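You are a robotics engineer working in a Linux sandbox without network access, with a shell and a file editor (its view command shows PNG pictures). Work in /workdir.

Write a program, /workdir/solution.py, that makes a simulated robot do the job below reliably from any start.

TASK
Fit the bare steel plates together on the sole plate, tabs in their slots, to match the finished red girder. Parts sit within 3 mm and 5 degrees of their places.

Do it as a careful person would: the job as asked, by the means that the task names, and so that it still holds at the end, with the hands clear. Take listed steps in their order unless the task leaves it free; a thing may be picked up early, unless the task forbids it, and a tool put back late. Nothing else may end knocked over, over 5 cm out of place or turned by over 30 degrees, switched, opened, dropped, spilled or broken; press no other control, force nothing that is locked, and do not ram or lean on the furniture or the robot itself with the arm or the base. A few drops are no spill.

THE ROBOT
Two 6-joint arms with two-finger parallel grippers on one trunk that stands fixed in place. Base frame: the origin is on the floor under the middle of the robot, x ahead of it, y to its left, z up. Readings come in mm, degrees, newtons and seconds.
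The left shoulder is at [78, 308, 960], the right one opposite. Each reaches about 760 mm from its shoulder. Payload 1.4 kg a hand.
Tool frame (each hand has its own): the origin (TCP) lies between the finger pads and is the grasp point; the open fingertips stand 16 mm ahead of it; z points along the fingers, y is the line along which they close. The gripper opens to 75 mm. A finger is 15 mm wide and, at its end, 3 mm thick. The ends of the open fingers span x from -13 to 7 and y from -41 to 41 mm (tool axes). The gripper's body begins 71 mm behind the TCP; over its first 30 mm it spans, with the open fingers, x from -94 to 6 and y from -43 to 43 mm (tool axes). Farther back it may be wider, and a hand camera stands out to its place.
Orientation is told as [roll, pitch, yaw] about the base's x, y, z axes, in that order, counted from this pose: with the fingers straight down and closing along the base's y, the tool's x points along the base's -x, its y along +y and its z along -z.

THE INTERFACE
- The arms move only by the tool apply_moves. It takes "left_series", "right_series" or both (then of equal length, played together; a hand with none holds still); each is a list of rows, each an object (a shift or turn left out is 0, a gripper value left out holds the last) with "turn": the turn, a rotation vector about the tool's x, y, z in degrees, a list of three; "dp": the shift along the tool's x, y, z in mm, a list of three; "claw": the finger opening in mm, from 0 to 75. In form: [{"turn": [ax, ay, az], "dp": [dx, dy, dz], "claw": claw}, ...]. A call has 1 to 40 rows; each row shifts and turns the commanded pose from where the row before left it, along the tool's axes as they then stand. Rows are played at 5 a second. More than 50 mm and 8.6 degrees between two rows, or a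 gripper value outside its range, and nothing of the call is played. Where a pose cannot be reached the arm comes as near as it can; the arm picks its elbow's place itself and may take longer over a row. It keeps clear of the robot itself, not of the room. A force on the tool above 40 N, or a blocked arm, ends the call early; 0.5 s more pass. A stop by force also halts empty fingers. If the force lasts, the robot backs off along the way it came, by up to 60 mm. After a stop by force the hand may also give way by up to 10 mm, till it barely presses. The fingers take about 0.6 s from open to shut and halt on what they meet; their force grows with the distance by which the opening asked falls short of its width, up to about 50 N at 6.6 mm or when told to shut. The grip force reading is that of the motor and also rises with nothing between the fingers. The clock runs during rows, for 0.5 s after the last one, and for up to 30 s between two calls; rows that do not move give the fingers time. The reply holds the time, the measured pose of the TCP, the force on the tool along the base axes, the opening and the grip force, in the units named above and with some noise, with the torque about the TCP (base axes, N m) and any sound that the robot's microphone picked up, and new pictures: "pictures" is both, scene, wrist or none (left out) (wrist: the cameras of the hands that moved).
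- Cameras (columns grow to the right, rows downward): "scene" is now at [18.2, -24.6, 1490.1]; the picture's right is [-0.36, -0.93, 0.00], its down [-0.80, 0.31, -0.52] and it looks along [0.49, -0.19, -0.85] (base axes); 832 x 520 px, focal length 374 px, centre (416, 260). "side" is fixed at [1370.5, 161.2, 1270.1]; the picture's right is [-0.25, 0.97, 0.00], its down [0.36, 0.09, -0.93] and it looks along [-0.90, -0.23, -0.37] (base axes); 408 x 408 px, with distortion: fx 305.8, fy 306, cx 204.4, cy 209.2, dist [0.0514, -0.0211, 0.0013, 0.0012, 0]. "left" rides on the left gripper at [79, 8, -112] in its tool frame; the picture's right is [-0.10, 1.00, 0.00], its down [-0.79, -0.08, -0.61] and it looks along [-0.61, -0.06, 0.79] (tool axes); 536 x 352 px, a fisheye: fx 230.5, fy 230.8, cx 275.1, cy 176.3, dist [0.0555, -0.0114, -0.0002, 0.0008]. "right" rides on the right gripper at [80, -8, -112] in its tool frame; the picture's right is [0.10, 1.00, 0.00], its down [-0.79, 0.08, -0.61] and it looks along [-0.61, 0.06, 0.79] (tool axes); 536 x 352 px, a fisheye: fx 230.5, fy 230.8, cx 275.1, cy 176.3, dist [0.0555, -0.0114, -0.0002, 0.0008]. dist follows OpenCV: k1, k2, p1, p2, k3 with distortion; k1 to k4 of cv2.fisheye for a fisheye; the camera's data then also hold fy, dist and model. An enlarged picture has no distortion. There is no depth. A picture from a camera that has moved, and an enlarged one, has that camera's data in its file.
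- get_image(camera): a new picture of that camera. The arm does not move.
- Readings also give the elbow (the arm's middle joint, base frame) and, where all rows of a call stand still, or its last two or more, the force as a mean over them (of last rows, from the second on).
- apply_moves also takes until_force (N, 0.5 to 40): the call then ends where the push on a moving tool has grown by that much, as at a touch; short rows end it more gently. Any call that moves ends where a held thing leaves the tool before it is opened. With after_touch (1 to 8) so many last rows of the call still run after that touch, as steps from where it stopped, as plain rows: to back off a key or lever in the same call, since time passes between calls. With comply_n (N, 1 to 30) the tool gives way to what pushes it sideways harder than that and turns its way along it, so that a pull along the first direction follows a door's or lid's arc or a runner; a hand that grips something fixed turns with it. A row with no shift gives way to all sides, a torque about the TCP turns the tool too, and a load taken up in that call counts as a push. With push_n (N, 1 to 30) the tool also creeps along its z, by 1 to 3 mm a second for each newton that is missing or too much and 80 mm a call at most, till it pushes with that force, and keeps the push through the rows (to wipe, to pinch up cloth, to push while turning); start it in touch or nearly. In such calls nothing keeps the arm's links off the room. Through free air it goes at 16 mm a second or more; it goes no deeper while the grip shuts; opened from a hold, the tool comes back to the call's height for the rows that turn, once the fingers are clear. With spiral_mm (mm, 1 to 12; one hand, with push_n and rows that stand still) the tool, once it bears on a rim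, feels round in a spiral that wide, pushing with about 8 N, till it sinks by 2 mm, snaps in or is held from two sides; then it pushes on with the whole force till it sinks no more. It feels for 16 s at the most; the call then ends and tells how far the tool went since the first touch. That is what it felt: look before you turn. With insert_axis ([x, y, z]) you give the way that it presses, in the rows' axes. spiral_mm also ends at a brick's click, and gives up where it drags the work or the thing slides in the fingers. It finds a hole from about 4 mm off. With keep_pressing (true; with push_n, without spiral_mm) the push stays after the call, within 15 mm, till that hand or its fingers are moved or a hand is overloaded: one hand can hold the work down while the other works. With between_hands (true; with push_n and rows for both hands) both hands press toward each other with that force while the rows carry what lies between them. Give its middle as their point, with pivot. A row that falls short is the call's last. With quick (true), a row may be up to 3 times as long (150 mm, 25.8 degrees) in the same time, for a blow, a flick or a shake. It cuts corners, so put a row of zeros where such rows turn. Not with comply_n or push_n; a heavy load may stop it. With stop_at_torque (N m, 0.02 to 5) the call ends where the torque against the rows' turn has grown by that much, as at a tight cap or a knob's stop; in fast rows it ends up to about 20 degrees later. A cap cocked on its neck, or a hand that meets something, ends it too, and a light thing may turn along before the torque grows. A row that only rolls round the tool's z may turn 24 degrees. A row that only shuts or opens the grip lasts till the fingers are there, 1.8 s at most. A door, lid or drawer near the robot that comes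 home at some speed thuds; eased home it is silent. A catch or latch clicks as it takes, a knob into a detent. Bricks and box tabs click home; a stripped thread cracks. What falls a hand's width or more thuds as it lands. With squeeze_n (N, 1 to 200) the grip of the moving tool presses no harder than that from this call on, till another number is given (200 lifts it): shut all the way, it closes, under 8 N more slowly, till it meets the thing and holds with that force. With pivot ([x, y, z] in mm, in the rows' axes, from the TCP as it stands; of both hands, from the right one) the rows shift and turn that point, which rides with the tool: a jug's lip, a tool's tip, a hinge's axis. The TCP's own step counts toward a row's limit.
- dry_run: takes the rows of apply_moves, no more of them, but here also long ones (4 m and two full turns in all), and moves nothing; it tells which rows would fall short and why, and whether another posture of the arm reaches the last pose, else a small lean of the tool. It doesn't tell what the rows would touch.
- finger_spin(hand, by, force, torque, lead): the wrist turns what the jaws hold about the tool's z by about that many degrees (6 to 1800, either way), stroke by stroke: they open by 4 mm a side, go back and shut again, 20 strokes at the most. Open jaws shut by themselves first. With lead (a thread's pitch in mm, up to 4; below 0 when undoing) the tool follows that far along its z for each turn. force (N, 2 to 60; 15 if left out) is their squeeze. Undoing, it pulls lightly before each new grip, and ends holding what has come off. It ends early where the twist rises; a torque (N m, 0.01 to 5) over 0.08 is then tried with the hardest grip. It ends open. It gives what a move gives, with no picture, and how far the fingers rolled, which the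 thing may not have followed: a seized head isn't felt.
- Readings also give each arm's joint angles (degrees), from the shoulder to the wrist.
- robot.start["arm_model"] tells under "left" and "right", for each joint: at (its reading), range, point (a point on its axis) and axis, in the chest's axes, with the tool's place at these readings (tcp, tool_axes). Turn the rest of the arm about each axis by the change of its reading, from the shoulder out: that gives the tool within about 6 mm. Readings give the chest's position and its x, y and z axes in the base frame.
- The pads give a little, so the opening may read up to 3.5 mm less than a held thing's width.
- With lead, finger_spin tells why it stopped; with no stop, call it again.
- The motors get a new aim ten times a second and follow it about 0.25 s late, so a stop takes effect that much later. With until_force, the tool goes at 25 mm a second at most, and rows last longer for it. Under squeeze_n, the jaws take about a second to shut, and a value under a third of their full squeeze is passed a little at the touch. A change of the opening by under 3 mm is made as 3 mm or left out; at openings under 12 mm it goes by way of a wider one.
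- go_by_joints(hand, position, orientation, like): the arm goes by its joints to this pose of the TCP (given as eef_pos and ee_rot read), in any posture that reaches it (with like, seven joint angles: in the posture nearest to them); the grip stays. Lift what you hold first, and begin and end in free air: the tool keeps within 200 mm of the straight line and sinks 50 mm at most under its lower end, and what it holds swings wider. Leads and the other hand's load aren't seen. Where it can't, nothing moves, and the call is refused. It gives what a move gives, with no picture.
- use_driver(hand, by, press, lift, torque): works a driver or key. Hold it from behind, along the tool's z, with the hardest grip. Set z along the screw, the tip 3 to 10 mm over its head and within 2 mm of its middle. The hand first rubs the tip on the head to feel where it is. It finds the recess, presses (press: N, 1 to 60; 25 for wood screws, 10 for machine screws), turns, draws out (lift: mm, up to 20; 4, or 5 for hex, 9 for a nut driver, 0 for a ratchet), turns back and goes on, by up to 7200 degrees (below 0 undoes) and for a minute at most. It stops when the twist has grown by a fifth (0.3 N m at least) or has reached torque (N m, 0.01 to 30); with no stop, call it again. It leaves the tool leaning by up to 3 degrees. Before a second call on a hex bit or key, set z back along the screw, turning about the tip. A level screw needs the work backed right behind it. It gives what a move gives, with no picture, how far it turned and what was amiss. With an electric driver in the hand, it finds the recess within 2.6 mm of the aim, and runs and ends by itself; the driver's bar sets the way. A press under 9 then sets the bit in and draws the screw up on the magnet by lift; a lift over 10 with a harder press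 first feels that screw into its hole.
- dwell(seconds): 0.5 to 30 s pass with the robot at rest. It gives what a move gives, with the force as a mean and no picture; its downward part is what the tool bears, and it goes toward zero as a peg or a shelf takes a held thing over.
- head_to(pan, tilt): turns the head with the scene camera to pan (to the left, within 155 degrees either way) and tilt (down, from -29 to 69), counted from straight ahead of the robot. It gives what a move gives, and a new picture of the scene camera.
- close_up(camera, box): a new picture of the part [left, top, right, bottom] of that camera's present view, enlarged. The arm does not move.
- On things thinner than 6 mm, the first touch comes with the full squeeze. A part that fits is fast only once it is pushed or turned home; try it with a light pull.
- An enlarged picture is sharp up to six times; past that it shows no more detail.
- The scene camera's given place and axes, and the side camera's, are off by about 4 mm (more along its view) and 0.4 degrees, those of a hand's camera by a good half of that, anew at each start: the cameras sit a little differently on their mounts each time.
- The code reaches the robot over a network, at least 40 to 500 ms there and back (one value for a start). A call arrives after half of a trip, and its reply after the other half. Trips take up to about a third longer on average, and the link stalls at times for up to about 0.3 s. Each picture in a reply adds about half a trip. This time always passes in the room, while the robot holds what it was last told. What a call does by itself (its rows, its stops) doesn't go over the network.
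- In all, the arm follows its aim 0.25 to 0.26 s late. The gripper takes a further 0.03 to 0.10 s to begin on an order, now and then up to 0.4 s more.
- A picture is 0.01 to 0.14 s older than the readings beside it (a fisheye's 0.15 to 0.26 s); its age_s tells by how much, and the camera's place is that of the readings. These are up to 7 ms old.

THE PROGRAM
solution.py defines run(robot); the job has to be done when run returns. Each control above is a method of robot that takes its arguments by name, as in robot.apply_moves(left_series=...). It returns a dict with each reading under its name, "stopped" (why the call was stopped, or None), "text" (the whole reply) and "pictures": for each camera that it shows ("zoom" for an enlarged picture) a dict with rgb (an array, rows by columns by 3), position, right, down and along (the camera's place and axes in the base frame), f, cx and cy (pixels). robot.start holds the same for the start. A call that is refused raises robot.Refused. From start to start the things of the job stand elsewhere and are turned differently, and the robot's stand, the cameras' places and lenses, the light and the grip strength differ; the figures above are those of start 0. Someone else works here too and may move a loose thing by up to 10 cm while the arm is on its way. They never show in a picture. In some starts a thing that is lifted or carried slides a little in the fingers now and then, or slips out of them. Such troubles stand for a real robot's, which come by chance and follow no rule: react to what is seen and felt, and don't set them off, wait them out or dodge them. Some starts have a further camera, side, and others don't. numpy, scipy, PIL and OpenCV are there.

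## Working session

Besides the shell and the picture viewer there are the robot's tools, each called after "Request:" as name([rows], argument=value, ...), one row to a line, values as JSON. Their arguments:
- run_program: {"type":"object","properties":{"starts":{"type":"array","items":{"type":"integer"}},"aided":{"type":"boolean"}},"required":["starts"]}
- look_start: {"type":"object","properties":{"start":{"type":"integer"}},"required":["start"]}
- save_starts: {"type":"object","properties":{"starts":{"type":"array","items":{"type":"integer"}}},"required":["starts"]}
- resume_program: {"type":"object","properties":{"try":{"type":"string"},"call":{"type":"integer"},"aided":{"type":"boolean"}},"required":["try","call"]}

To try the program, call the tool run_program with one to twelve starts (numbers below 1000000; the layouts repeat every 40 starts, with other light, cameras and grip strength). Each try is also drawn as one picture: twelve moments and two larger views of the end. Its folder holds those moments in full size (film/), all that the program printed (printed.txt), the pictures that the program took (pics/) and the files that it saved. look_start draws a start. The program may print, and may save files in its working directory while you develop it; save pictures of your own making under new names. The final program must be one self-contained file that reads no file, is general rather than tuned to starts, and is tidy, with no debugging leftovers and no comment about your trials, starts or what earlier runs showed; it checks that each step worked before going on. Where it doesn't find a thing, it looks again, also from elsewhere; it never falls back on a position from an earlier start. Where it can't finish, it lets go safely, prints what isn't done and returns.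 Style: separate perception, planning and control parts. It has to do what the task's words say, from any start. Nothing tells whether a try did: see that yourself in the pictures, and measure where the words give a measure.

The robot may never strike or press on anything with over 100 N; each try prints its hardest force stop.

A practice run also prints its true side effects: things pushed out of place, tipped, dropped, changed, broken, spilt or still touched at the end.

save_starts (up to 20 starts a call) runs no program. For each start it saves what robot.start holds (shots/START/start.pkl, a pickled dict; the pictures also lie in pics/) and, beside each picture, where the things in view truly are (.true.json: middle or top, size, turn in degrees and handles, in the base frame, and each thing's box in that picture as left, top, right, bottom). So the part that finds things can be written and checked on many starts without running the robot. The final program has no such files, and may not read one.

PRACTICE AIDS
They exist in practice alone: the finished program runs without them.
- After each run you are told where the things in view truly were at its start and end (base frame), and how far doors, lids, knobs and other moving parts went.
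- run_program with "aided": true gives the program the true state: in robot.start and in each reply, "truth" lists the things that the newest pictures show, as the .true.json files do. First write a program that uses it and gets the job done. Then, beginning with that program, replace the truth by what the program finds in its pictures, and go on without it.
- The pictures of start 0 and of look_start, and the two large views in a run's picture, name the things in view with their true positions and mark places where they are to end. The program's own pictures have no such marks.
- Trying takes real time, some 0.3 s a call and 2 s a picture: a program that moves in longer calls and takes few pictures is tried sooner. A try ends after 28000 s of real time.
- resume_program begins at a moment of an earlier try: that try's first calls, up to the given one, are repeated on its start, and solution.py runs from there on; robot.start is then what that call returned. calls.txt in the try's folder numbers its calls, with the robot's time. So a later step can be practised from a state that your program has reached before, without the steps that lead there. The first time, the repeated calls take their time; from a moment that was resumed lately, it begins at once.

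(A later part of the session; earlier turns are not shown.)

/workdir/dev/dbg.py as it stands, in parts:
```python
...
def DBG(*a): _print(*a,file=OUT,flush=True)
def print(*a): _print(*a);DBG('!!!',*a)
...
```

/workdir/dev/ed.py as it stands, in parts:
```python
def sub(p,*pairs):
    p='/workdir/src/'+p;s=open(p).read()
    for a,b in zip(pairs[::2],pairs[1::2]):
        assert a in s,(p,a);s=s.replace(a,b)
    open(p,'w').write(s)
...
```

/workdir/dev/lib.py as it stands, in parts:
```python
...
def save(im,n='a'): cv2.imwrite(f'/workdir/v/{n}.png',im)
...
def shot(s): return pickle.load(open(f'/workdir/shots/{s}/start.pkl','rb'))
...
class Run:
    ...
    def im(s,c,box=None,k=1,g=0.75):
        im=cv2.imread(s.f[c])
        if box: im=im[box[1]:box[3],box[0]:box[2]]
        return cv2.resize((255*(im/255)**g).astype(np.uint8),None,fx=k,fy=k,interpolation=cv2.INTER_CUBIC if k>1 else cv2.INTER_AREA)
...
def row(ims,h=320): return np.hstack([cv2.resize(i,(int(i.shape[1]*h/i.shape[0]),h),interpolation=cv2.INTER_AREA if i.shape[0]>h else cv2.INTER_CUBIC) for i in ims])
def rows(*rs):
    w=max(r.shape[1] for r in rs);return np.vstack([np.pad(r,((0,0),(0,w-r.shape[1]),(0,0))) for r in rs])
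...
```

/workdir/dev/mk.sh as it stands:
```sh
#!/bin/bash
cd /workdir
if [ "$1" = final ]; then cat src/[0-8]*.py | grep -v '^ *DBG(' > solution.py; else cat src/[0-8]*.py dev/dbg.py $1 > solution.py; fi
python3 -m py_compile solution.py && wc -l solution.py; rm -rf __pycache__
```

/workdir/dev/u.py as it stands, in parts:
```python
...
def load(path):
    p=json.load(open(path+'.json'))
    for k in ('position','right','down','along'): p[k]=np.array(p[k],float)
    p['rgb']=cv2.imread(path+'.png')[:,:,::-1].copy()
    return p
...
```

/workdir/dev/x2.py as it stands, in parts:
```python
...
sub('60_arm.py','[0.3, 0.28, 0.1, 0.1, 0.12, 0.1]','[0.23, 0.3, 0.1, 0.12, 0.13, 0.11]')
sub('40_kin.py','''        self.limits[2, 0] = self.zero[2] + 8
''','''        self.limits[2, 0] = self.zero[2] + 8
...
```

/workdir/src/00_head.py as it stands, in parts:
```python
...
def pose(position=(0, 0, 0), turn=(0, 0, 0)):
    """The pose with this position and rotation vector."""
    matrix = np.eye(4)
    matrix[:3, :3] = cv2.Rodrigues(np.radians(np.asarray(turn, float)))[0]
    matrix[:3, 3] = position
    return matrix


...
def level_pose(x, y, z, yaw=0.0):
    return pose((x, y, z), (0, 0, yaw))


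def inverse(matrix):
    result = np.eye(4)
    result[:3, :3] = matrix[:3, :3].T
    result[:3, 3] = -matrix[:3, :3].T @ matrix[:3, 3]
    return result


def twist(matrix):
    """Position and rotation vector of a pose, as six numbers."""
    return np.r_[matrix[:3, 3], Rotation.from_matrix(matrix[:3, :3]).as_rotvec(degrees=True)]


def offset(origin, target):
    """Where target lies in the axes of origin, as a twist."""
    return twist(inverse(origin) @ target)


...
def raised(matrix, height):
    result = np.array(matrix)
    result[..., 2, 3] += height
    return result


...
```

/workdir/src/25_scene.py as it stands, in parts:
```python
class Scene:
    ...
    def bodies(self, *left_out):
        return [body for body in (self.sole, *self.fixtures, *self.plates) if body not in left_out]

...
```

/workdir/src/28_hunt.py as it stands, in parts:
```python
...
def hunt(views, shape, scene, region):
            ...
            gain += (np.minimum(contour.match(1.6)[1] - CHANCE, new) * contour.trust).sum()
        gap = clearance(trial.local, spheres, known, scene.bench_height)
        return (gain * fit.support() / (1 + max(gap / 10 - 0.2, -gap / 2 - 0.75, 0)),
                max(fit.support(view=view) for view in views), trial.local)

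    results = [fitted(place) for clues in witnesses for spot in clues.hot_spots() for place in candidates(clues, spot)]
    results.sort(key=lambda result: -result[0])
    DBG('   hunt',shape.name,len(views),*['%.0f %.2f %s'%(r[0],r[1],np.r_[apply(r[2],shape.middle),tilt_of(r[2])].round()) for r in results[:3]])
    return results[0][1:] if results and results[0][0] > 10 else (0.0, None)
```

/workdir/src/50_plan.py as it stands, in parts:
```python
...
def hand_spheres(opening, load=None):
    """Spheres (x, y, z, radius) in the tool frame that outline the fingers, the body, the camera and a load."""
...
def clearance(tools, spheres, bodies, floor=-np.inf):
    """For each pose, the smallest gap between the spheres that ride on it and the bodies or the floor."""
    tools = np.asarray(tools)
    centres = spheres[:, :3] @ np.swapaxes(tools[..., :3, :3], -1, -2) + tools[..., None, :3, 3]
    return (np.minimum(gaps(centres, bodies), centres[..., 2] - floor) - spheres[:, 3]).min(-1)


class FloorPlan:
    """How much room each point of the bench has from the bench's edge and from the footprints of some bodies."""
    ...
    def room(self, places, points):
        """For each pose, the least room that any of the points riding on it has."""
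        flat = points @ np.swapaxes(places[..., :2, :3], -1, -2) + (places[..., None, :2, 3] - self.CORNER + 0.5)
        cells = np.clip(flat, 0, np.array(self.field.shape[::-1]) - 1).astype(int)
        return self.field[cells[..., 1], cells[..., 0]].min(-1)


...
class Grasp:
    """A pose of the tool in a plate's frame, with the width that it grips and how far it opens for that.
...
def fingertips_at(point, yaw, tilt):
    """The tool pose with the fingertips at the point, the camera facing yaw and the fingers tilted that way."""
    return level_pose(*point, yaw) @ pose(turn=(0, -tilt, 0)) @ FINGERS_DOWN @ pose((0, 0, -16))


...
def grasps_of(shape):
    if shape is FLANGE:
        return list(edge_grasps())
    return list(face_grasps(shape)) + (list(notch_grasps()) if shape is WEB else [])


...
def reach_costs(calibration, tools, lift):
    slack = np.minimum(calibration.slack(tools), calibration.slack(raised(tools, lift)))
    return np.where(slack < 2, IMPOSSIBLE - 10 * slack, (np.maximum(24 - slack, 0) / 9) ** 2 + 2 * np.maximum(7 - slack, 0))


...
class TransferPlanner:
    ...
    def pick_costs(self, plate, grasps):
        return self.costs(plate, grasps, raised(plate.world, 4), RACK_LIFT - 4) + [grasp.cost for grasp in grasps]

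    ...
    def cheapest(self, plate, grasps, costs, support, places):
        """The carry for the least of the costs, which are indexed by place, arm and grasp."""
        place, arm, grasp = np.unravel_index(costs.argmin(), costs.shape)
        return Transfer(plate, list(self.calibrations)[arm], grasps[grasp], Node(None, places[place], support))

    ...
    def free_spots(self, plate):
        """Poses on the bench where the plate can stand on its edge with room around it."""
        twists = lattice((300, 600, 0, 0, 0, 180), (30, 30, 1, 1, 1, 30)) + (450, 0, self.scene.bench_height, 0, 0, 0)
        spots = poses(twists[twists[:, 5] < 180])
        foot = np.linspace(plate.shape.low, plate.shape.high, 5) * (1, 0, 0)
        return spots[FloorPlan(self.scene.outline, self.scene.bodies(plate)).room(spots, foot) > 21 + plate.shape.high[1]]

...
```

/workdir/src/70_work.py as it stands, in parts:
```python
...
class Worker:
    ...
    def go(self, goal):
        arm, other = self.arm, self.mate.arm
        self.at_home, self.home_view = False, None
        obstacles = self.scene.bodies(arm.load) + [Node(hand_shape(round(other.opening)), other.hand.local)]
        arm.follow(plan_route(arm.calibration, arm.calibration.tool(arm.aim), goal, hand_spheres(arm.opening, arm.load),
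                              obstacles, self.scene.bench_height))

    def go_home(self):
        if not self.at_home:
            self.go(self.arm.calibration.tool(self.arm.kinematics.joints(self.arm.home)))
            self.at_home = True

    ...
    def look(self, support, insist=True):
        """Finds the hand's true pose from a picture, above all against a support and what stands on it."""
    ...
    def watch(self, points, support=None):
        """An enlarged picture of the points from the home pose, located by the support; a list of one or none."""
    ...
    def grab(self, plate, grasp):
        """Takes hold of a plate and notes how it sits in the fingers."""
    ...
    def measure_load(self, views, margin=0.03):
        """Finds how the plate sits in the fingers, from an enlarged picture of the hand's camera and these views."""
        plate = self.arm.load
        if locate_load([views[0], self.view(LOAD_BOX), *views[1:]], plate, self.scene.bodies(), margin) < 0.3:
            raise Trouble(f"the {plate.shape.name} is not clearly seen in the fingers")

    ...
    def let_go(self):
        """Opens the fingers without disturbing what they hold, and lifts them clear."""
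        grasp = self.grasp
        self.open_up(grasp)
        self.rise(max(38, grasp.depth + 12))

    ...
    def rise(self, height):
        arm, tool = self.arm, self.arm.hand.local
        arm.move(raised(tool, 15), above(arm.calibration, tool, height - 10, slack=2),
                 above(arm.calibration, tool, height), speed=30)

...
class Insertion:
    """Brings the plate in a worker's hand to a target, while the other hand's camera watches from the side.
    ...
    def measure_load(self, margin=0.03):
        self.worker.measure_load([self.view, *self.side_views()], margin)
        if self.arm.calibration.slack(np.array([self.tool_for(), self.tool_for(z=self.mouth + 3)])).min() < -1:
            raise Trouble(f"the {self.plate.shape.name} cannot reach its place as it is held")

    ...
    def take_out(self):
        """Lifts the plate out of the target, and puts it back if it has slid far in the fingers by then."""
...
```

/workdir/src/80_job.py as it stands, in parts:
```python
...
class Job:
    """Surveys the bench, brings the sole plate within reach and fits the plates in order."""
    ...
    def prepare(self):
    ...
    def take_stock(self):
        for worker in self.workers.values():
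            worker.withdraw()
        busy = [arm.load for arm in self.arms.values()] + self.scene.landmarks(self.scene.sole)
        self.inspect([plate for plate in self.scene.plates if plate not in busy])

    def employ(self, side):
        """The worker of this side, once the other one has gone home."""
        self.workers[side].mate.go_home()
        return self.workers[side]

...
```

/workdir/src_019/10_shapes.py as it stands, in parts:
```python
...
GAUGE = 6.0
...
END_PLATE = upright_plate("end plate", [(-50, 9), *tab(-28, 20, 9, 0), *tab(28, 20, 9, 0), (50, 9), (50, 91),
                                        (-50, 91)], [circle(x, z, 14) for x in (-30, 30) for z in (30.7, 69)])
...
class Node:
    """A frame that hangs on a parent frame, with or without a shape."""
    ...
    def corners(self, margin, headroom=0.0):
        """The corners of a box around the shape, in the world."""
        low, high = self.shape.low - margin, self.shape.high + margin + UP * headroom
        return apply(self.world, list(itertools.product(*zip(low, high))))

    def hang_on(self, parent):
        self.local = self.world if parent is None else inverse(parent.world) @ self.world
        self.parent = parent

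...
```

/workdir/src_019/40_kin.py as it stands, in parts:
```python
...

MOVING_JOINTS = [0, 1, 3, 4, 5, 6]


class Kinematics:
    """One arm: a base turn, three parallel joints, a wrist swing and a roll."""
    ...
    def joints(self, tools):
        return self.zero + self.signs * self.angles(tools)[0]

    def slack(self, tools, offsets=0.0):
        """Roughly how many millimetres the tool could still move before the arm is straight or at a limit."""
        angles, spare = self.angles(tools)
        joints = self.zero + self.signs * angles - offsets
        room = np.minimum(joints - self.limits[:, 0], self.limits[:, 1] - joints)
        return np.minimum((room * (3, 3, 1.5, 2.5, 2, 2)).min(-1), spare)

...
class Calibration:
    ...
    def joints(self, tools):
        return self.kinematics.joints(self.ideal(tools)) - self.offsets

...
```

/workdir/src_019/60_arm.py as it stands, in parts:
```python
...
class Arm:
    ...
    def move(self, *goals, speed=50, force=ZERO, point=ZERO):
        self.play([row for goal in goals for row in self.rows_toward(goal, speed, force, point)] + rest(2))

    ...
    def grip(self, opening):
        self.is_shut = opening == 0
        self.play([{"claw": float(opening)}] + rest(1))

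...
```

```bash
cd /workdir; cat dev/lib.py dev/lg.sh dev/ov.py dev/sm.py dev/ed.py
```

```text
import glob,pickle,json,time,sys
for _f in sorted(glob.glob('/workdir/src/[0-8]*.py')): exec(compile(open(_f).read(),_f,'exec'))
from u import load,hstack,vstack
np.set_printoptions(precision=2,suppress=True,linewidth=200)
def rundir(n): return sorted(glob.glob(f'/workdir/runs/{int(n):03d}_*'))[0]
def getlog(n): return pickle.load(open(rundir(n)+'/log.pkl','rb'))
def pic(e): return list(e['reply']['pictures'].values())[0]
def draw(view,contours,s=2,gamma=0.75):
    im=cv2.resize((255*(np.clip(view.image[:,:,::-1],0,255)/255)**gamma*(0.7+0.3*view.usable[...,None])).astype(np.uint8),None,fx=s,fy=s,interpolation=cv2.INTER_CUBIC)
    for c in contours:
        if c.view is not view: continue
        w=c.match(1.6)[1] if c.levels is not None else np.ones(len(c.points))
        for p,a in zip(c.pixels(),w):
            x,y=np.round((p+.5)*s-.5).astype(int)
            if 0<=y<im.shape[0] and 0<=x<im.shape[1]: im[y:y+1+(s>1),x:x+1+(s>1)]=(0,255,0) if a>.4 else (0,0,255)
    return im
def save(im,n='a'): cv2.imwrite(f'/workdir/v/{n}.png',im)
def truth_nodes(T):
    S={'sole plate':SOLE,'slotted web':WEB,'stiffener':STIFFENER,'girder end plate':END_PLATE,'flange plate':FLANGE,'purlin cleat':CLEAT,'slotted gusset':GUSSET}
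    N=[]
    for t in T:
        if t['name'] in S:
            x,y,_=t['centre']
            if t['name']=='slotted gusset': x=round(x/50)*50
            N.append(Node(S[t['name']],level_pose(x,y,t['foot_top_z'][0],t['yaw'])))
    w=[n for n in N if n.shape is WEB][0].local[:2,3]
    N+=[Node(WEB_RACK,level_pose(*w,740,-90)),Node(CLEAT_RACK,level_pose(*(w+(-150,0)),740)),Node(PLATE_RACK,level_pose(*(w+(-100,590)),740)),Node(BEARER,level_pose(*(w+(-215,310)),740,-90))]
    return N
def rd(r,h): return pose(r[h+'_eef_pos'],Rotation.from_euler('xyz',r[h+'_ee_rot'],degrees=True).as_rotvec(degrees=True))@FINGERS_DOWN
def shot(s): return pickle.load(open(f'/workdir/shots/{s}/start.pkl','rb'))
def DBG(*a): pass
class Run:
    def __init__(s,n,st):
        s.d=glob.glob(f'/workdir/runs/{n:03d}_start{st}')[0];s.L=pickle.load(open(s.d+'/log.pkl','rb'))
        files=[f for f in sorted(glob.glob(s.d+'/pics/*.png'),key=lambda f:int(f.split('/')[-1].split('_')[0])) if '/000_' not in f]
        calls=[int(l.split()[0]) for l in open(s.d+'/calls.txt') if l.split()[-1] in ('get_image','close_up','head_to')]
        if len(files)!=len(calls): print('mismatch',len(files),len(calls))
        s.f=dict(zip(calls,files))
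    def im(s,c,box=None,k=1,g=0.75):
        im=cv2.imread(s.f[c])
        if box: im=im[box[1]:box[3],box[0]:box[2]]
        return cv2.resize((255*(im/255)**g).astype(np.uint8),None,fx=k,fy=k,interpolation=cv2.INTER_CUBIC if k>1 else cv2.INTER_AREA)
    def view(s,c):
        p=json.load(open(s.f[c][:-4]+'.json'));p['rgb']=cv2.imread(s.f[c])[:,:,::-1]
        e=s.L[c];w=e.get('world',e['hand']@e['cam'])
        return View(p,Node(local=e['cam'],parent=Node(local=w@inverse(e['cam']))))
def row(ims,h=320): return np.hstack([cv2.resize(i,(int(i.shape[1]*h/i.shape[0]),h),interpolation=cv2.INTER_AREA if i.shape[0]>h else cv2.INTER_CUBIC) for i in ims])
def rows(*rs):
    w=max(r.shape[1] for r in rs);return np.vstack([np.pad(r,((0,0),(0,w-r.shape[1]),(0,0))) for r in rs])
SHAPES={s.name:s for s in (SOLE,FLANGE,WEB,STIFFENER,END_PLATE,CLEAT,GUSSET,PLATE_RACK,CLEAT_RACK,WEB_RACK,BEARER,SAMPLE)}
def scene_at(R,c,st):
    B=[Node(SHAPES[n],w) for n,w in R.L[c]['bodies']]
    sc=Scene(np.array([(170,-750,740),(950,-750,740),(950,750,740),(170,750,740.)]),B[0],B[1:6],B[6:])
    cal={}
    for h in ('left','right'):
        cal[h]=Calibration(Kinematics(shot(st%40),h));cal[h].state=[e for k,e in sorted(R.L.items()) if k<=c and e['tag']=='move' and e['hand']==h][-1]['state']
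    return sc,cal
def overlay(R,c,s=1):
    v=R.view(c);B=[Node(SHAPES[n],w) for n,w in R.L[c]['bodies']]
    F=Fit([v],B,B,{},(2,));im=draw(v,F.contours,s);cv2.putText(im,str(c),(4,18),0,.6,(0,255,255),2);return im
def desc(T): return np.r_[T[:3,3],Rotation.from_matrix((T@FINGERS_DOWN)[:3,:3]).as_euler('xyz',degrees=True)]
View.n=0
#!/bin/bash
# lg.sh run start from to [regex]
awk -v a=$3 -v b=$4 '$1 ~ /^[0-9]+$/ {c=$1} c>=a && c<=b' /workdir/runs/$(printf %03d $1)_start$2/out.txt | grep -E "${5:-.}" | sed -E 's/ +/ /g; s/\[ /[/g; s/ \]/]/g; s/\. / /g; s/\.\]/]/g' | cut -c1-${W:-130}
from lib import *
R=Run(int(sys.argv[1]),int(sys.argv[2]));ims=[overlay(R,int(c),2) for c in sys.argv[4:]];n=int(sys.argv[3])
save(rows(*[row(ims[i:i+n],int(1000/n)) for i in range(0,len(ims),n)]))
import sys,glob,re
import numpy as np
def vec(s): return np.array([float(x) for x in re.search(r'\[([^\]]*)\]',s).group(1).split()])
for d in sorted(glob.glob(f'/workdir/runs/{int(sys.argv[1]):03d}_*')):
    out=[];call=0;name='';last=0
    for l in open(d+'/out.txt'):
        w=l.split()
        if w and w[0].isdigit(): call=int(w[0])
        if l.startswith('====='):
            if call-last>62 and name: out.append(f'slow {name} {last}-{call}')
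            name=w[1];last=call
            if w[1]=='straighten': out.append(f'{call} STRAIGHTEN {w[2]}')
            if w[1]!='stroke' and w[-1]!='sole': out.append(f'{call} stopover {name}')
        if 'inhand' in l and np.abs(vec(l)).max()>2.6: out.append(f'{call} slid {name} {vec(l)[[0,2,4]].round().astype(int)}')
        if l.startswith('RESULT') and np.abs(vec(l)).max()>2: out.append(f'{call} RES {name} {vec(l).round().astype(int)}')
        if l.startswith('!!!') and 'complete' not in l: out.append(f'{call} '+l[4:].strip().replace('Trouble: ','')[:60])
        if l.startswith('END'): out.append(l.strip()[4:])
    print(d.split('_')[-1],'; '.join(out[:14]))
def sub(p,*pairs):
    p='/workdir/src/'+p;s=open(p).read()
    for a,b in zip(pairs[::2],pairs[1::2]):
        assert a in s,(p,a);s=s.replace(a,b)
    open(p,'w').write(s)
def cut(p,a,b,new):
    p='/workdir/src/'+p;s=open(p).read();i=s.index(a);j=s.index(b,i) if b else len(s);open(p,'w').write(s[:i]+new+s[j:])
```

```bash
cd /workdir; python3 - <<'E'
import sys;sys.path.insert(0,'dev')
from lib import *
for st,cs in ((81,(100,117)),(116,(71,))):
    R=Run(20,st)
    for c in cs:
        e=R.L[c];h=e['hand'];r=e['reply']
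        print(st,c,h,r[h+'_joint angles'],r[h+'_elbow'],r[h+'_eef_pos'],e['aim'].round(1))
k=Kinematics(shot(1),'right');print(k.limits,k.base,k.shoulder,k.upper,k.fore,k.link,k.zero,k.signs)
# largest inward base angle reached without a stop
best=[]
for d in glob.glob('runs/0*_start*/log.pkl'):
    try: L=pickle.load(open(d,'rb'))
    except: continue
    if not isinstance(L,dict): continue
    for c,e in L.items():
        if e.get('tag')=='move':
            h=e['hand'];j=e['reply'][h+'_joint angles'];s=1 if h=='right' else -1
            best.append((s*j[0],d.split('/')[1],c,h,j,e['reply'][h+'_elbow']))
best.sort(key=lambda b:-b[0])
seen=set()
for b in best:
    if (b[1],b[3]) in seen: continue
    seen.add((b[1],b[3]));print(b)
    if len(seen)>10: break
E
```

```text
81 100 right [69.9, 56.2, 0.0, 61.8, 32.1, 112.0, 29.5] [142.0, -75.0, 1106.9] [294.5, 219.6, 820.4] [ 71.2  57.1  61.3  31.6 112.7  30.4]
81 117 right [70.1, 57.9, 0.0, 59.8, 33.0, 112.3, 29.4] [142.9, -70.9, 1099.8] [294.9, 221.6, 814.4] [ 71.1  58.3  59.3  33.  112.6  30.5]
116 71 left [69.3, 50.3, 0.0, 73.8, 26.4, 126.2, 54.1] [139.0, 91.1, 1129.1] [319.5, -189.8, 828.5] [ 31.1  22.8 118.8   8.5  51.4  43.7]
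[[-148.    173.  ]
 [ -88.    118.  ]
 [  21.77  175.  ]
 [ -83.     83.  ]
 [   2.    178.  ]
 [-118.    118.  ]] [  59.9 -300.   959.9] 20.017242567346784 263.96514921481594 252.23586184363234 74.06100661910634 [  0.     0.01  13.77 -13.77  90.01  -0.01] [ 1.  1.  1.  1. -1.  1.]
(70.1, '020_start81', 117, 'right', [70.1, 57.9, 0.0, 59.8, 33.0, 112.3, 29.4], [142.9, -70.9, 1099.8])
(68.3, '016_start46', 307, 'right', [68.3, 59.8, 0.0, 50.8, 32.1, 142.6, 51.1], [152.0, -68.9, 1093.0])
(67.6, '017_start17', 84, 'right', [67.6, 64.4, 0.0, 41.9, 48.0, 134.8, 56.5], [158.0, -61.2, 1074.1])
(63.3, '017_start76', 208, 'right', [63.3, 53.5, 0.0, 65.0, 43.8, 125.1, 57.7], [164.0, -92.9, 1117.1])
(63.2, '020_start66', 182, 'right', [63.2, 48.7, 0.0, 89.8, 7.3, 96.9, 14.1], [157.9, -104.9, 1133.9])
(63.2, '013_start76', 179, 'right', [63.2, 51.3, 0.0, 62.3, 48.8, 124.8, 57.2], [162.0, -98.0, 1124.9])
(61.1, '019_start29', 243, 'right', [61.1, 56.5, 0.0, 61.1, 36.2, 124.5, 55.4], [176.0, -90.1, 1106.2])
(58.8, '016_start52', 429, 'right', [58.8, 42.6, 0.0, 80.1, -2.3, 136.4, 28.1], [163.1, -129.9, 1154.0])
(58.7, '020_start116', 380, 'right', [58.7, 58.8, 0.0, 52.4, 48.0, 123.2, 52.5], [188.3, -89.9, 1097.1])
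(58.2, '020_start116', 404, 'left', [-58.2, -16.3, 0.0, 120.3, 65.1, 60.4, -66.3], [31.0, 253.9, 1213.0])
(56.3, '016_start43', 247, 'right', [56.3, 61.9, 0.0, 61.1, 9.3, 136.1, 37.9], [200.1, -89.9, 1084.0])
```

```bash
cd /workdir; python3 - <<'E'
import sys;sys.path.insert(0,'dev')
from ed import *
sub('40_kin.py','MOVING_JOINTS = [0, 1, 3, 4, 5, 6]\n','MOVING_JOINTS = [0, 1, 3, 4, 5, 6]\nELBOW_CLEARANCE = 160.0  # from the axis of the trunk\n',
'''        """Roughly how many millimetres the tool could still move before the arm is straight or at a limit."""''',
'''        """Roughly how far the tool could still move before the arm is straight, at a limit or at the trunk."""''',
'''        return np.minimum((room * (3, 3, 1.5, 2.5, 2, 2)).min(-1), spare)''',
'''        inward, out = np.radians(joints[..., 0]), self.shoulder + self.upper * np.sin(np.radians(joints[..., 1]))
        elbow = np.hypot(self.base[0] + out * np.cos(inward), abs(self.base[1]) - out * np.sin(inward))
        return np.min([(room * (3, 3, 1.5, 2.5, 2, 2)).min(-1), spare, 2 * (elbow - ELBOW_CLEARANCE)], axis=0)''')
sub('28_hunt.py','results[0][0] > 10','results[0][0] > 20')
E
W=150 bash dev/lg.sh 20 66 150 215 | grep -v '  look' | head -70
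```

```text
150 watch [373, 125, 502, 207] [3.8 -0.6 1.9 0.1 -0.5 0.1] 0.72 1448
 hunt end plate 3 -2 0.08 [340 216 780 51] -7 0.15 [462 48 799 99] -7 0.25 [336 196 786 63]
152 watch [198, 161, 304, 220] [1.8 0.3 -2.6 -0 -0 -0.1] 0.54 781
153 watch [332, 178, 427, 223] [0.4 1.1 -2.3 0.2 0.1 0.1] 0.83 597
 hunt end plate 3 4 0.68 [1356 185 764 93] 4 0.67 [1360 182 762 73] 4 0.39 [1098 161 764 70]
155 watch [24, 8, 232, 181] [-1.5 -1.1 2.6 -0 -0 0] 0.69 905
156 watch [413, 90, 536, 195] [-0.9 -1.5 1.2 -0.1 0.1 -0.1] 0.77 1047
 hunt end plate 3 239 0.86 [314 156 746 90] 237 0.86 [314 156 746 90] 236 0.86 [314 156 746 90]
 hand-over cost 7.664843641209788 [4.7 4.7]
===== end plate right [3.2 13.8 44.8 129.6 -45.6 130.8] 59.5 hand
157 r [238.1 -465.6 991.3 -1.5 -30.8 14.4] err [0.4 -0.6 2.9 -0.5 -0.1 0.1] F [0.3, 0.1, 0.3] w 67.9 
158 r [316.3 152.8 815.5 -0 -31.4 49] err [4.2 -3 0.2 -0.1 0.3 -0.2] F [-1.2, -3.8, -0.3] w 67.9 
159 r [312.1 155.8 815.1 0.1 -31.5 49.3] err [0 0.1 -0.2 0 0.2 0.1] F [-0.6, -0.7, 0.9] w 67.9 
160 look [1 -2.5 -6.5 -1 0.6 0.7] 0.71 0.71 959 959
160 look [1 -2.5 -6.5 -1 0.6 0.7] 0.71 0.71 958 958
160 look [1 -2.5 -6.5 -1 0.6 0.7] 0.71 0.71 958 958
160 look [1 -2.5 -6.5 -1 0.6 0.7] 0.71 0.71 958 958
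160 look [1 -2.5 -6.5 -1 0.6 0.7] 0.71 0.71 958 958
160 look [1 -2.5 -6.5 -1 0.6 0.7] 0.71 0.71 958 958
161 watch [37, 6, 208, 163] [0.4 0.4 -1.1 0.1 0.1 -0.1] 0.77 459
 refit end plate [0 0 0 0 0 0] 0.74 0.74 0.74
 seen 0.7350474042023681
162 r [309.5 157.2 774.9 -0.1 -31.8 49.5] err [-2.2 1.6 0.4 -0 -0.1 0.3] F [-0.9, -0.3, -0.4] w 67.9 
163 look [0.5 -0.9 -1.3 -0.2 0.1 0.1] 0.66 0.66 801 801
164 r [309.6 156.3 760.9 0.2 -31.8 49.2] err [-0.5 0 0.3 0.3 -0.1 -0.3] F [0.1, -0.7, 1.0] w 67.9 
165 look [-0.5 0.3 -0.5 -0.1 0.1 0.2] 0.63 0.63 695 695
166 r [311.6 156.1 760.1 0.2 -31.8 49.4] err [1.6 -0.3 -0.4 -0.1 -0 0] F [0.0, 0.0, 1.0] w 67.5 
167 r [314.4 159.4 766 0.4 -32.7 49.2] err [4.4 2.9 5.5 0.2 -0.9 -0.3] F [-1.1, -1.9, 2.8] w 0.0 
168 r [312.9 159.1 763.6 0.6 -32.6 49.3] err [2.9 2.7 3.1 0.4 -0.8 -0.2] F [-0.1, 0.3, 0.8] w 67.5 
169 r [311 153.8 770.8 0 -30.9 49.4] err [0.3 -2.2 -3.8 0 0.8 0.1] F [0.6, 0.2, -0.1] w 67.5 
170 look [0 -0.6 -1.4 -0.1 0.1 0.1] 0.54 0.54 744 744
170 look [0 -0.6 -1.4 -0.1 0.1 0.1] 0.53 0.53 744 744
170 look [0.1 -0.6 -1.4 -0.1 0.1 0.1] 0.53 0.53 744 744
170 look [0.1 -0.6 -1.4 -0.1 0.1 0.1] 0.53 0.53 744 744
170 look [0 -0.6 -1.4 -0.1 0.1 0.1] 0.54 0.54 744 744
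170 look [0 -0.6 -1.4 -0.1 0.1 0.1] 0.53 0.53 744 744
170 look [0.1 -0.6 -1.4 -0.1 0.1 0.1] 0.53 0.53 744 744
170 look [0.1 -0.6 -1.4 -0.1 0.1 0.1] 0.53 0.53 744 744
171 r [312.4 157.1 776.9 -0.2 -32.1 49.3] err [0.7 1.5 2.3 -0.2 -0.4 -0] F [0.1, 0.5, 0.0] w 67.5 
172 look [0.3 -0.5 -0.3 -0.1 0 0] 0.53 0.53 808 808
172 look [0.2 -0.5 -0.3 -0.1 0 0] 0.53 0.53 808 808
172 look [0.3 -0.5 -0.3 -0.1 0 0] 0.53 0.53 808 808
172 look [0.2 -0.5 -0.3 -0.1 0 0] 0.53 0.53 808 808
172 look [0.3 -0.5 -0.4 -0.1 0 0] 0.53 0.53 810 810
172 look [0.3 -0.5 -0.3 -0.1 0 -0] 0.53 0.53 808 808
172 look [0.3 -0.5 -0.3 -0.1 0 0] 0.53 0.53 808 808
172 look [0.2 -0.5 -0.3 -0.1 0 0] 0.53 0.53 808 808
173 r [310 156.9 774.9 0.1 -31.9 49.4] err [-1.6 1.4 0.4 0.2 -0.2 0.1] F [0.3, -0.4, 0.2] w 67.5 
174 look [-0.4 -0.1 -0.3 -0.1 0 0.1] 0.54 0.54 800 800
174 look [-0.4 -0.1 -0.3 -0.1 0 0.1] 0.54 0.54 800 800
174 look [-0.4 -0.1 -0.3 -0.1 0 0.1] 0.54 0.54 800 800
174 look [-0.4 -0.1 -0.3 -0.1 0 0.1] 0.54 0.54 800 800
174 look [-0.4 -0.1 -0.3 -0.1 0 0.2] 0.54 0.54 799 799
174 look [-0.4 -0 -0.3 -0.1 0 0.1] 0.54 0.54 800 800
174 look [-0.4 -0.1 -0.3 -0.1 0 0.1] 0.54 0.54 800 800
174 look [-0.4 -0.1 -0.3 -0.1 0 0.1] 0.54 0.54 800 800
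175 r [309.9 155.4 774.3 -0.2 -31.7 49.4] err [-0.7 -0.7 -0.2 -0.1 0 0] F [-0.1, 1.3, 0.7] w 67.5 
176 look [-0.1 0.3 -0.1 -0 0 0] 0.52 0.52 788 788
176 look [-0.2 0.3 -0.1 -0 0 0] 0.52 0.52 788 788
176 look [-0.1 0.3 -0.1 -0 0 0] 0.52 0.52 788 788
176 look [-0.2 0.3 -0.1 -0 0 0] 0.52 0.52 788 788
176 look [-0.1 0.3 -0.1 -0 0 0] 0.52 0.52 788 788
176 look [-0.2 0.3 -0.1 -0 0 0] 0.52 0.52 788 788
176 look [-0.1 0.3 -0.1 -0 0 0] 0.52 0.52 788 788
176 look [-0.2 0.3 -0.1 -0 0 0] 0.52 0.52 788 788
177 r [312.4 157.6 765.9 0.1 -32.1 49.3] err [2.3 1.1 5.4 0.1 -0.4 -0.2] F [-0.5, -0.4, 1.2] w 67.5 
178 look [0.2 -0.5 -0.2 -0 0 -0.1] 0.52 0.52 751 751
178 look [0.2 -0.5 -0.2 -0 0 -0.1] 0.52 0.52 751 751
178 look [0.2 -0.5 -0.2 -0 0 -0.1] 0.52 0.52 751 751
178 look [0.2 -0.5 -0.2 -0 0 -0.1] 0.52 0.52 751 751
```

```bash
cd /workdir/dev; python3 - <<'E'
from lib import *
R=Run(20,66)
b=(175,90,375,250)
save(rows(row([R.im(c,b,3) for c in (163,165)],420),row([R.im(c,b,3) for c in (170,178)],420)))
E
```

```text
(no output)
```

View /workdir/v/a.png

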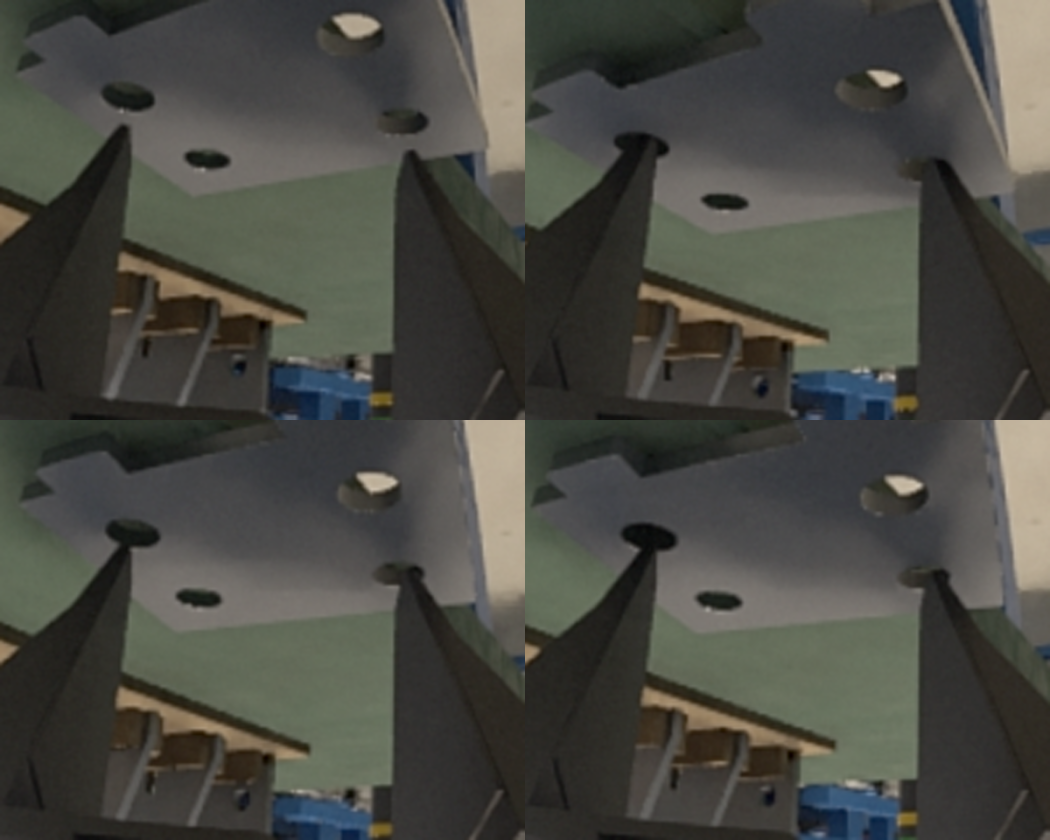

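```bash
cd /workdir; cat > dev/h3.py <<'E'
# practice harness: lays an end plate flat and compares pinches
def variants(x,z,angle,width,opening,tilts):
    out=[]
    for face,yaw,tilt in itertools.product((90,-90),(0,180),tilts):
        frame = pose((x, 0, z), (0, angle, 0)) @ pose(turn=(face, 0, 0)) @ level_pose(0, 0, -GAUGE / 2, yaw)
        tools=[frame @ fingertips_at((tilt / 8 - 1.5+sh, 0, tilt / 10), 0, tilt) for sh in sorted(range(-8,9),key=abs)]
        ok=clearance(tools,hand_spheres(opening),[Node(END_PLATE)])>0.5
        if width!=20: ok[:]=True
        if ok.any(): out.append(Grasp(tools[ok.argmax()],width,opening,GAUGE,0,frame[:3,2]))
    return out
KINDS=[('tab15',[g for x in(-28,28) for g in variants(x,5,90,20,34,(15,))]),
       ('tab30',[g for x in(-28,28) for g in variants(x,5,90,20,34,(30,))]),
       ('tab45',[g for x in(-28,28) for g in variants(x,5,90,20,34,(45,))]),
       ('holeedge',[g for x in(-30,30) for g in variants(x,63.8,0,54.3,63,(32,))]),
       ('tab0',[g for x in(-28,28) for g in variants(x,5,90,20,34,(0,))])]
def build(s):
    s.prepare();sc=s.scene;P=s.planner
    G=grasps_of(END_PLATE)
    p=min([p for p in sc.plates if p.shape is END_PLATE],key=lambda p:P.pick_costs(p,G).min())
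    t=P.cheapest(p,G,P.pick_costs(p,G)[None],None,[np.eye(4)]);w=s.employ(t.side);a=w.arm
    w.grab(p,t.grasp);Insertion(w,w.source).take_out()
    spots=P.free_spots(p);room=FloorPlan(sc.outline,sc.bodies(p)).room(spots,np.array([[0,-45,0.]]))
    c=reach_costs(a.calibration,spots@pose(turn=(22,0,0))@inverse(p.local),30)-np.minimum(room,110)/5+np.linalg.norm(spots[:,:2,3]-(380,200),axis=1)/60
    T=raised(spots[c.argmin()],3)@pose(turn=(22,0,0))@inverse(p.local)
    w.go(raised(T,25));a.move(T);a.grip(75);a.load=None;w.grasp=None;p.hang_on(None);w.rise(60);w.go_home()
    for name,G in KINDS:
        try:
            s.take_stock()
            c=P.pick_costs(p,G);DBG('=====',name,c.min(),twist(p.world))
            if c.min()>500: continue
            t=P.cheapest(p,G,c[None],None,[np.eye(4)]);w=s.employ(t.side);a=w.arm
            w.grab(p,t.grasp);T=a.hand.local;L=p.local;w0=a.opening
            a.move(T,raised(T,45),speed=25)
            w.measure_load([w.look(None),*w.mate.watch(p.corners(30))])
            print(name,'width',w0,a.opening,'slid',offset(np.eye(4),p.local@inverse(L)))
            a.move(T,speed=25);p.parent,p.local=None,w.source.local;w.let_go()
        except Trouble as e:
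            print(name,'Trouble',e)
            if a.load: a.move(T,speed=25);p.parent,p.local=None,w.source.local;w.let_go()
Job.build=build
E
bash dev/mk.sh dev/h3.py
```

```text
2683 solution.py
```

Request:
run_program(starts=[81,66])

```text
start 81: the program ran to its end; ended at 413 s after 181 calls; force stops 0; side effects: none; picture: runs/021_start81/film.png
truly, at the start (base frame, mm): sole plate middle [406.0, 31.0, 745.0], turned 90.0 degrees; slotted web middle [500.0, -240.0, 787.0], turned -90.0 degrees; stiffener middle [400.0, 400.0, 780.0], turned 0.0 degrees; stiffener middle [400.0, 350.0, 780.0], turned 0.0 degrees; stiffener middle [400.0, 250.0, 780.0], turned 0.0 degrees; girder end plate middle [400.0, 450.0, 793.0], turned 0.0 degrees; girder end plate middle [400.0, 300.0, 793.0], turned 0.0 degrees; flange plate middle [285.0, 70.0, 765.0], turned -90.0 degrees; purlin cleat middle [350.0, -215.0, 777.0], turned 0.0 degrees; purlin cleat middle [350.0, -265.0, 777.0], turned 0.0 degrees; slotted gusset middle [351.0, -165.0, 771.0], turned 0.0 degrees; slotted gusset middle [351.0, -315.0, 771.0], turned 0.0 degrees; finished girder middle [700.0, 50.0, 806.0], turned -102.0 degrees
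truly, at the end (base frame, mm): sole plate middle [406.0, 31.0, 745.0], turned 90.0 degrees; slotted web middle [500.0, -240.0, 787.0], turned -90.0 degrees; stiffener middle [400.0, 400.0, 780.0], turned 0.0 degrees; stiffener middle [400.0, 350.0, 780.0], turned 0.0 degrees; stiffener middle [400.0, 250.0, 780.0], turned 0.0 degrees; girder end plate middle [400.0, 450.0, 793.0], turned 0.0 degrees; girder end plate middle [590.0, 302.0, 743.0], turned 3.0 degrees; flange plate middle [285.0, 70.0, 765.0], turned -90.0 degrees; purlin cleat middle [350.0, -215.0, 777.0], turned 0.0 degrees; purlin cleat middle [350.0, -265.0, 777.0], turned 0.0 degrees; slotted gusset middle [351.0, -165.0, 771.0], turned 0.0 degrees; slotted gusset middle [351.0, -315.0, 771.0], turned 0.0 degrees
tab15 width 19.5 19.5 slid [  4.8  -0.9   0.2  -2.4 -20.5   0.4]
tab30 width 19.5 19.5 slid [  6.6  -0.9  -0.3  -2.4 -25.4   0.9]
tab45 Trouble the end plate is not where it was
holeedge Trouble stopped in row 13 (left hand): the held thing left the tool; the commanded pose is now the measured one
tab0 width 19.5 19.5 slid [  3.7  -0.7  -0.4  -2.  -15.3  -0.2]
Not properly fitted: web, stiffener, stiffener, stiffener, flange plate, end plate, end plate, cleat, gusset, cleat, gusset.

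start 66: the program ran to its end; ended at 200 s after 104 calls; force stops 0; side effects: none; picture: runs/021_start66/film.png
truly, at the start (base frame, mm): sole plate middle [500.0, -50.0, 745.0], turned -93.0 degrees; slotted web middle [600.0, -340.0, 787.0], turned -90.0 degrees; stiffener middle [500.0, 300.0, 780.0], turned 0.0 degrees; stiffener middle [500.0, 250.0, 780.0], turned 0.0 degrees; stiffener middle [500.0, 150.0, 780.0], turned 0.0 degrees; girder end plate middle [500.0, 350.0, 793.0], turned 0.0 degrees; girder end plate middle [500.0, 200.0, 793.0], turned 0.0 degrees; flange plate middle [385.0, -30.0, 765.0], turned -90.0 degrees; purlin cleat middle [450.0, -315.0, 777.0], turned 0.0 degrees; purlin cleat middle [450.0, -365.0, 777.0], turned 0.0 degrees; slotted gusset middle [450.0, -265.0, 771.0], turned 0.0 degrees; slotted gusset middle [450.0, -415.0, 771.0], turned 0.0 degrees
truly, at the end (base frame, mm): sole plate middle [500.0, -50.0, 745.0], turned -93.0 degrees; slotted web middle [600.0, -340.0, 787.0], turned -90.0 degrees; stiffener middle [500.0, 300.0, 780.0], turned 0.0 degrees; stiffener middle [500.0, 250.0, 780.0], turned 0.0 degrees; stiffener middle [500.0, 150.0, 780.0], turned 0.0 degrees; girder end plate middle [500.0, 350.0, 793.0], turned 0.0 degrees; girder end plate middle [692.0, 290.0, 743.0], turned -62.0 degrees; flange plate middle [385.0, -30.0, 765.0], turned -90.0 degrees; purlin cleat middle [450.0, -315.0, 777.0], turned 0.0 degrees; purlin cleat middle [450.0, -365.0, 777.0], turned 0.0 degrees; slotted gusset middle [450.0, -265.0, 771.0], turned 0.0 degrees; slotted gusset middle [450.0, -415.0, 771.0], turned 0.0 degrees
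tab45 width 19.6 19.6 slid [  4.1   0.2   4.1  -0.8 -26.    0.5]
Not properly fitted: web, stiffener, stiffener, stiffener, flange plate, end plate, end plate, cleat, gusset, cleat, gusset.
```

```bash
cd /workdir; for s in 81 66; do W=170 bash dev/lg.sh 21 $s 0 999 '=====|inhand|!!!|seen|hunt|confirm end|grasp dev'; done; grep -n -B4 inhand runs/021_start81/out.txt | grep -E 'watch' | cut -c1-40
```

```text
 seen 0.5844222038955723
 grasp dev [-0.2 -0 0.4 0.1 0.1 0]
 inhand [-0.1 0.1 0.4 -0 0.1 0.1] [[0.52, 0.59, 0.69]]
 confirm end plate [-6.6 0.7 -0 0.6 -0.1 -2.5] 0.08
 confirm end plate [0.5 0.4 -0.4 -0.1 0.1 -0.1] 0.77
 hunt end plate 3 201 0.89 [565 223 745 90] 200 0.89 [565 223 745 90] 200 0.89 [565 223 745 90]
===== tab15 1.5195017400383541 [566.4 268.6 744.9 89.9 -1.3 -1.4]
 seen 0.7969252333809206
 grasp dev [-0.1 -0.9 0.8 -0.3 0.1 -0.2]
 inhand [0.2 0.1 -0.7 20.5 0.4 -2.4] [[0.31, 0.43, 0.09], [0.76, 0.72, 0.65]]
!!! tab15 width 19.5 19.5 slid [4.8 -0.9 0.2 -2.4 -20.5 0.4]
 confirm end plate [8.4 -0.7 -2.6 -0.1 0.9 0.4] 0.68
 confirm end plate [0.2 0.3 -0.3 -0 -0 -0] 0.77
===== tab30 1.9608813330922865 [575.2 270.8 744.3 89.7 -0.9 -0.8]
 seen 0.801415329270981
 grasp dev [-0 -1.2 0.6 -0.2 0.1 -0.1]
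 inhand [0.2 0.7 -0.3 25.4 0.5 -2.5] [[0.1, 0.13, 0.15], [0.75, 0.68, 0.62]]
!!! tab30 width 19.5 19.5 slid [6.6 -0.9 -0.3 -2.4 -25.4 0.9]
 confirm end plate [7 -1.2 -2.2 -0.1 0.2 0.1] 0.67
 confirm end plate [0.2 0.2 -0.3 0 -0 -0] 0.78
===== tab45 2.2733445708118714 [582 272.7 743.7 89.7 -0.7 -0.5]
 seen 0.2121549273890175
!!! tab45 Trouble the end plate is not where it was
 confirm end plate [-1.2 8.3 0.5 0.3 -0.3 -0.9] 0.14
 confirm end plate [0.2 0.2 -0.3 -0 -0 -0] 0.78
 hunt end plate 3 180 0.89 [588 290 745 90] 179 0.89 [588 290 745 90] 179 0.89 [588 290 745 90]
===== holeedge 1.6682369615954233 [588.4 335.3 744.5 -0.8 -126.6 127.2]
 seen 0.8085179771940624
 grasp dev [1.8 -0 0 -0 -0 -0.5]
!!! holeedge Trouble stopped in row 13 (left hand): the held thing left the tool; the commanded pose is now the measured one
 confirm end plate [5.4 -0.4 -2.4 0.5 -2.5 -0.1] 0.64
 confirm end plate [0.1 0.2 -0.2 -0 0 -0] 0.78
 hunt end plate 3 192 0.87 [585 293 745 90] 191 0.87 [585 293 745 90] 191 0.87 [585 293 745 90]
===== tab0 1.653104394028019 [583.6 338.4 744.7 89.8 1.4 1.5]
 seen 0.853507634444547
 grasp dev [0 -1.4 0 -0.1 0 0.1]
 inhand [0.2 0.3 -0.2 15.3 0.1 -2] [[0.39, 0.48, 0.13], [0.86, 0.75, 0.75]]
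!!! tab0 width 19.5 19.5 slid [3.7 -0.7 -0.4 -2 -15.3 -0.2]
!!! Not properly fitted: web, stiffener, stiffener, stiffener, flange plate, end plate, end plate, cleat, gusset, cleat, gusset.
 seen 0.6732075223183548
 grasp dev [-0.9 -0.1 1.8 0.1 0.2 -0.1]
 inhand [-0.2 0.1 0.3 -0.1 0.3 0.1] [[0.51, 0.56, 0.71]]
 confirm end plate [-4.3 8.6 -0 -0.1 0.1 -1] 0.15
 confirm end plate [-0 -0.2 -0.3 -0.1 0.1 -0] 0.77
 hunt end plate 3 106 0.82 [682 295 746 90] 106 0.82 [682 295 746 90] 105 0.82 [682 295 746 90]
===== tab15 1911.386044891362 [721.5 317.4 745.8 -52.8 -90.3 90.5]
 confirm end plate [-0.2 0.3 -0.4 -0.1 -0.1 -0.2] 0.76
 confirm end plate [0.2 0.1 -0.3 -0 0 -0] 0.77
===== tab30 1317.4229922901638 [721.9 317.4 745.4 -52.6 -90.5 90.4]
 confirm end plate [-0.1 0.4 -0.4 -0 0 0] 0.77
 confirm end plate [0.2 0.1 -0.3 -0 0 -0] 0.77
===== tab45 2.3936599661503624 [722.3 317.5 745 -52.6 -90.5 90.4]
 seen 0.5436672336306715
 grasp dev [0 0.2 0.7 -0 -0.1 -0.1]
 inhand [0.4 1.1 -5 -26 -0.2 -0.9] [[0.09, 0.11, 0.11], [0.38, 0.39, 0.39], [0.28, 0.32, 0.38], [0.3, 0.57, 0.37], [0.43, 0.28, 0.09]]
!!! tab45 width 19.6 19.6 slid [4.1 0.2 4.1 -0.8 -26 0.5]
 confirm end plate [-2.7 -10.9 -0.3 0.5 0.7 -0] 0.65
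 confirm end plate [0.2 0.1 -0.3 -0 -0 -0] 0.77
 hunt end plate 3 102 0.83 [693 297 747 90] 101 0.82 [693 297 747 90] 101 0.82 [693 297 747 90]
===== holeedge 1301.4196541952563 [732.9 319.1 746.6 80.1 -48 -47.7]
 confirm end plate [0.2 -0.5 -0.5 0.1 0.2 -0.4] 0.77
 confirm end plate [0.2 0.1 -0.3 -0 0 -0] 0.77
===== tab0 1915.4283206917903 [733.4 319.2 746.1 80.5 -47.6 -47.8]
!!! Not properly fitted: web, stiffener, stiffener, stiffener, flange plate, end plate, end plate, cleat, gusset, cleat, gusset.
61-34   watch [461, 147, 512, 210] [-2. 
111-64   watch [407, 165, 467, 202] [-0.
150-92   watch [405, 165, 466, 202] [-0.
288-173   watch [414, 170, 471, 204] [-0
```

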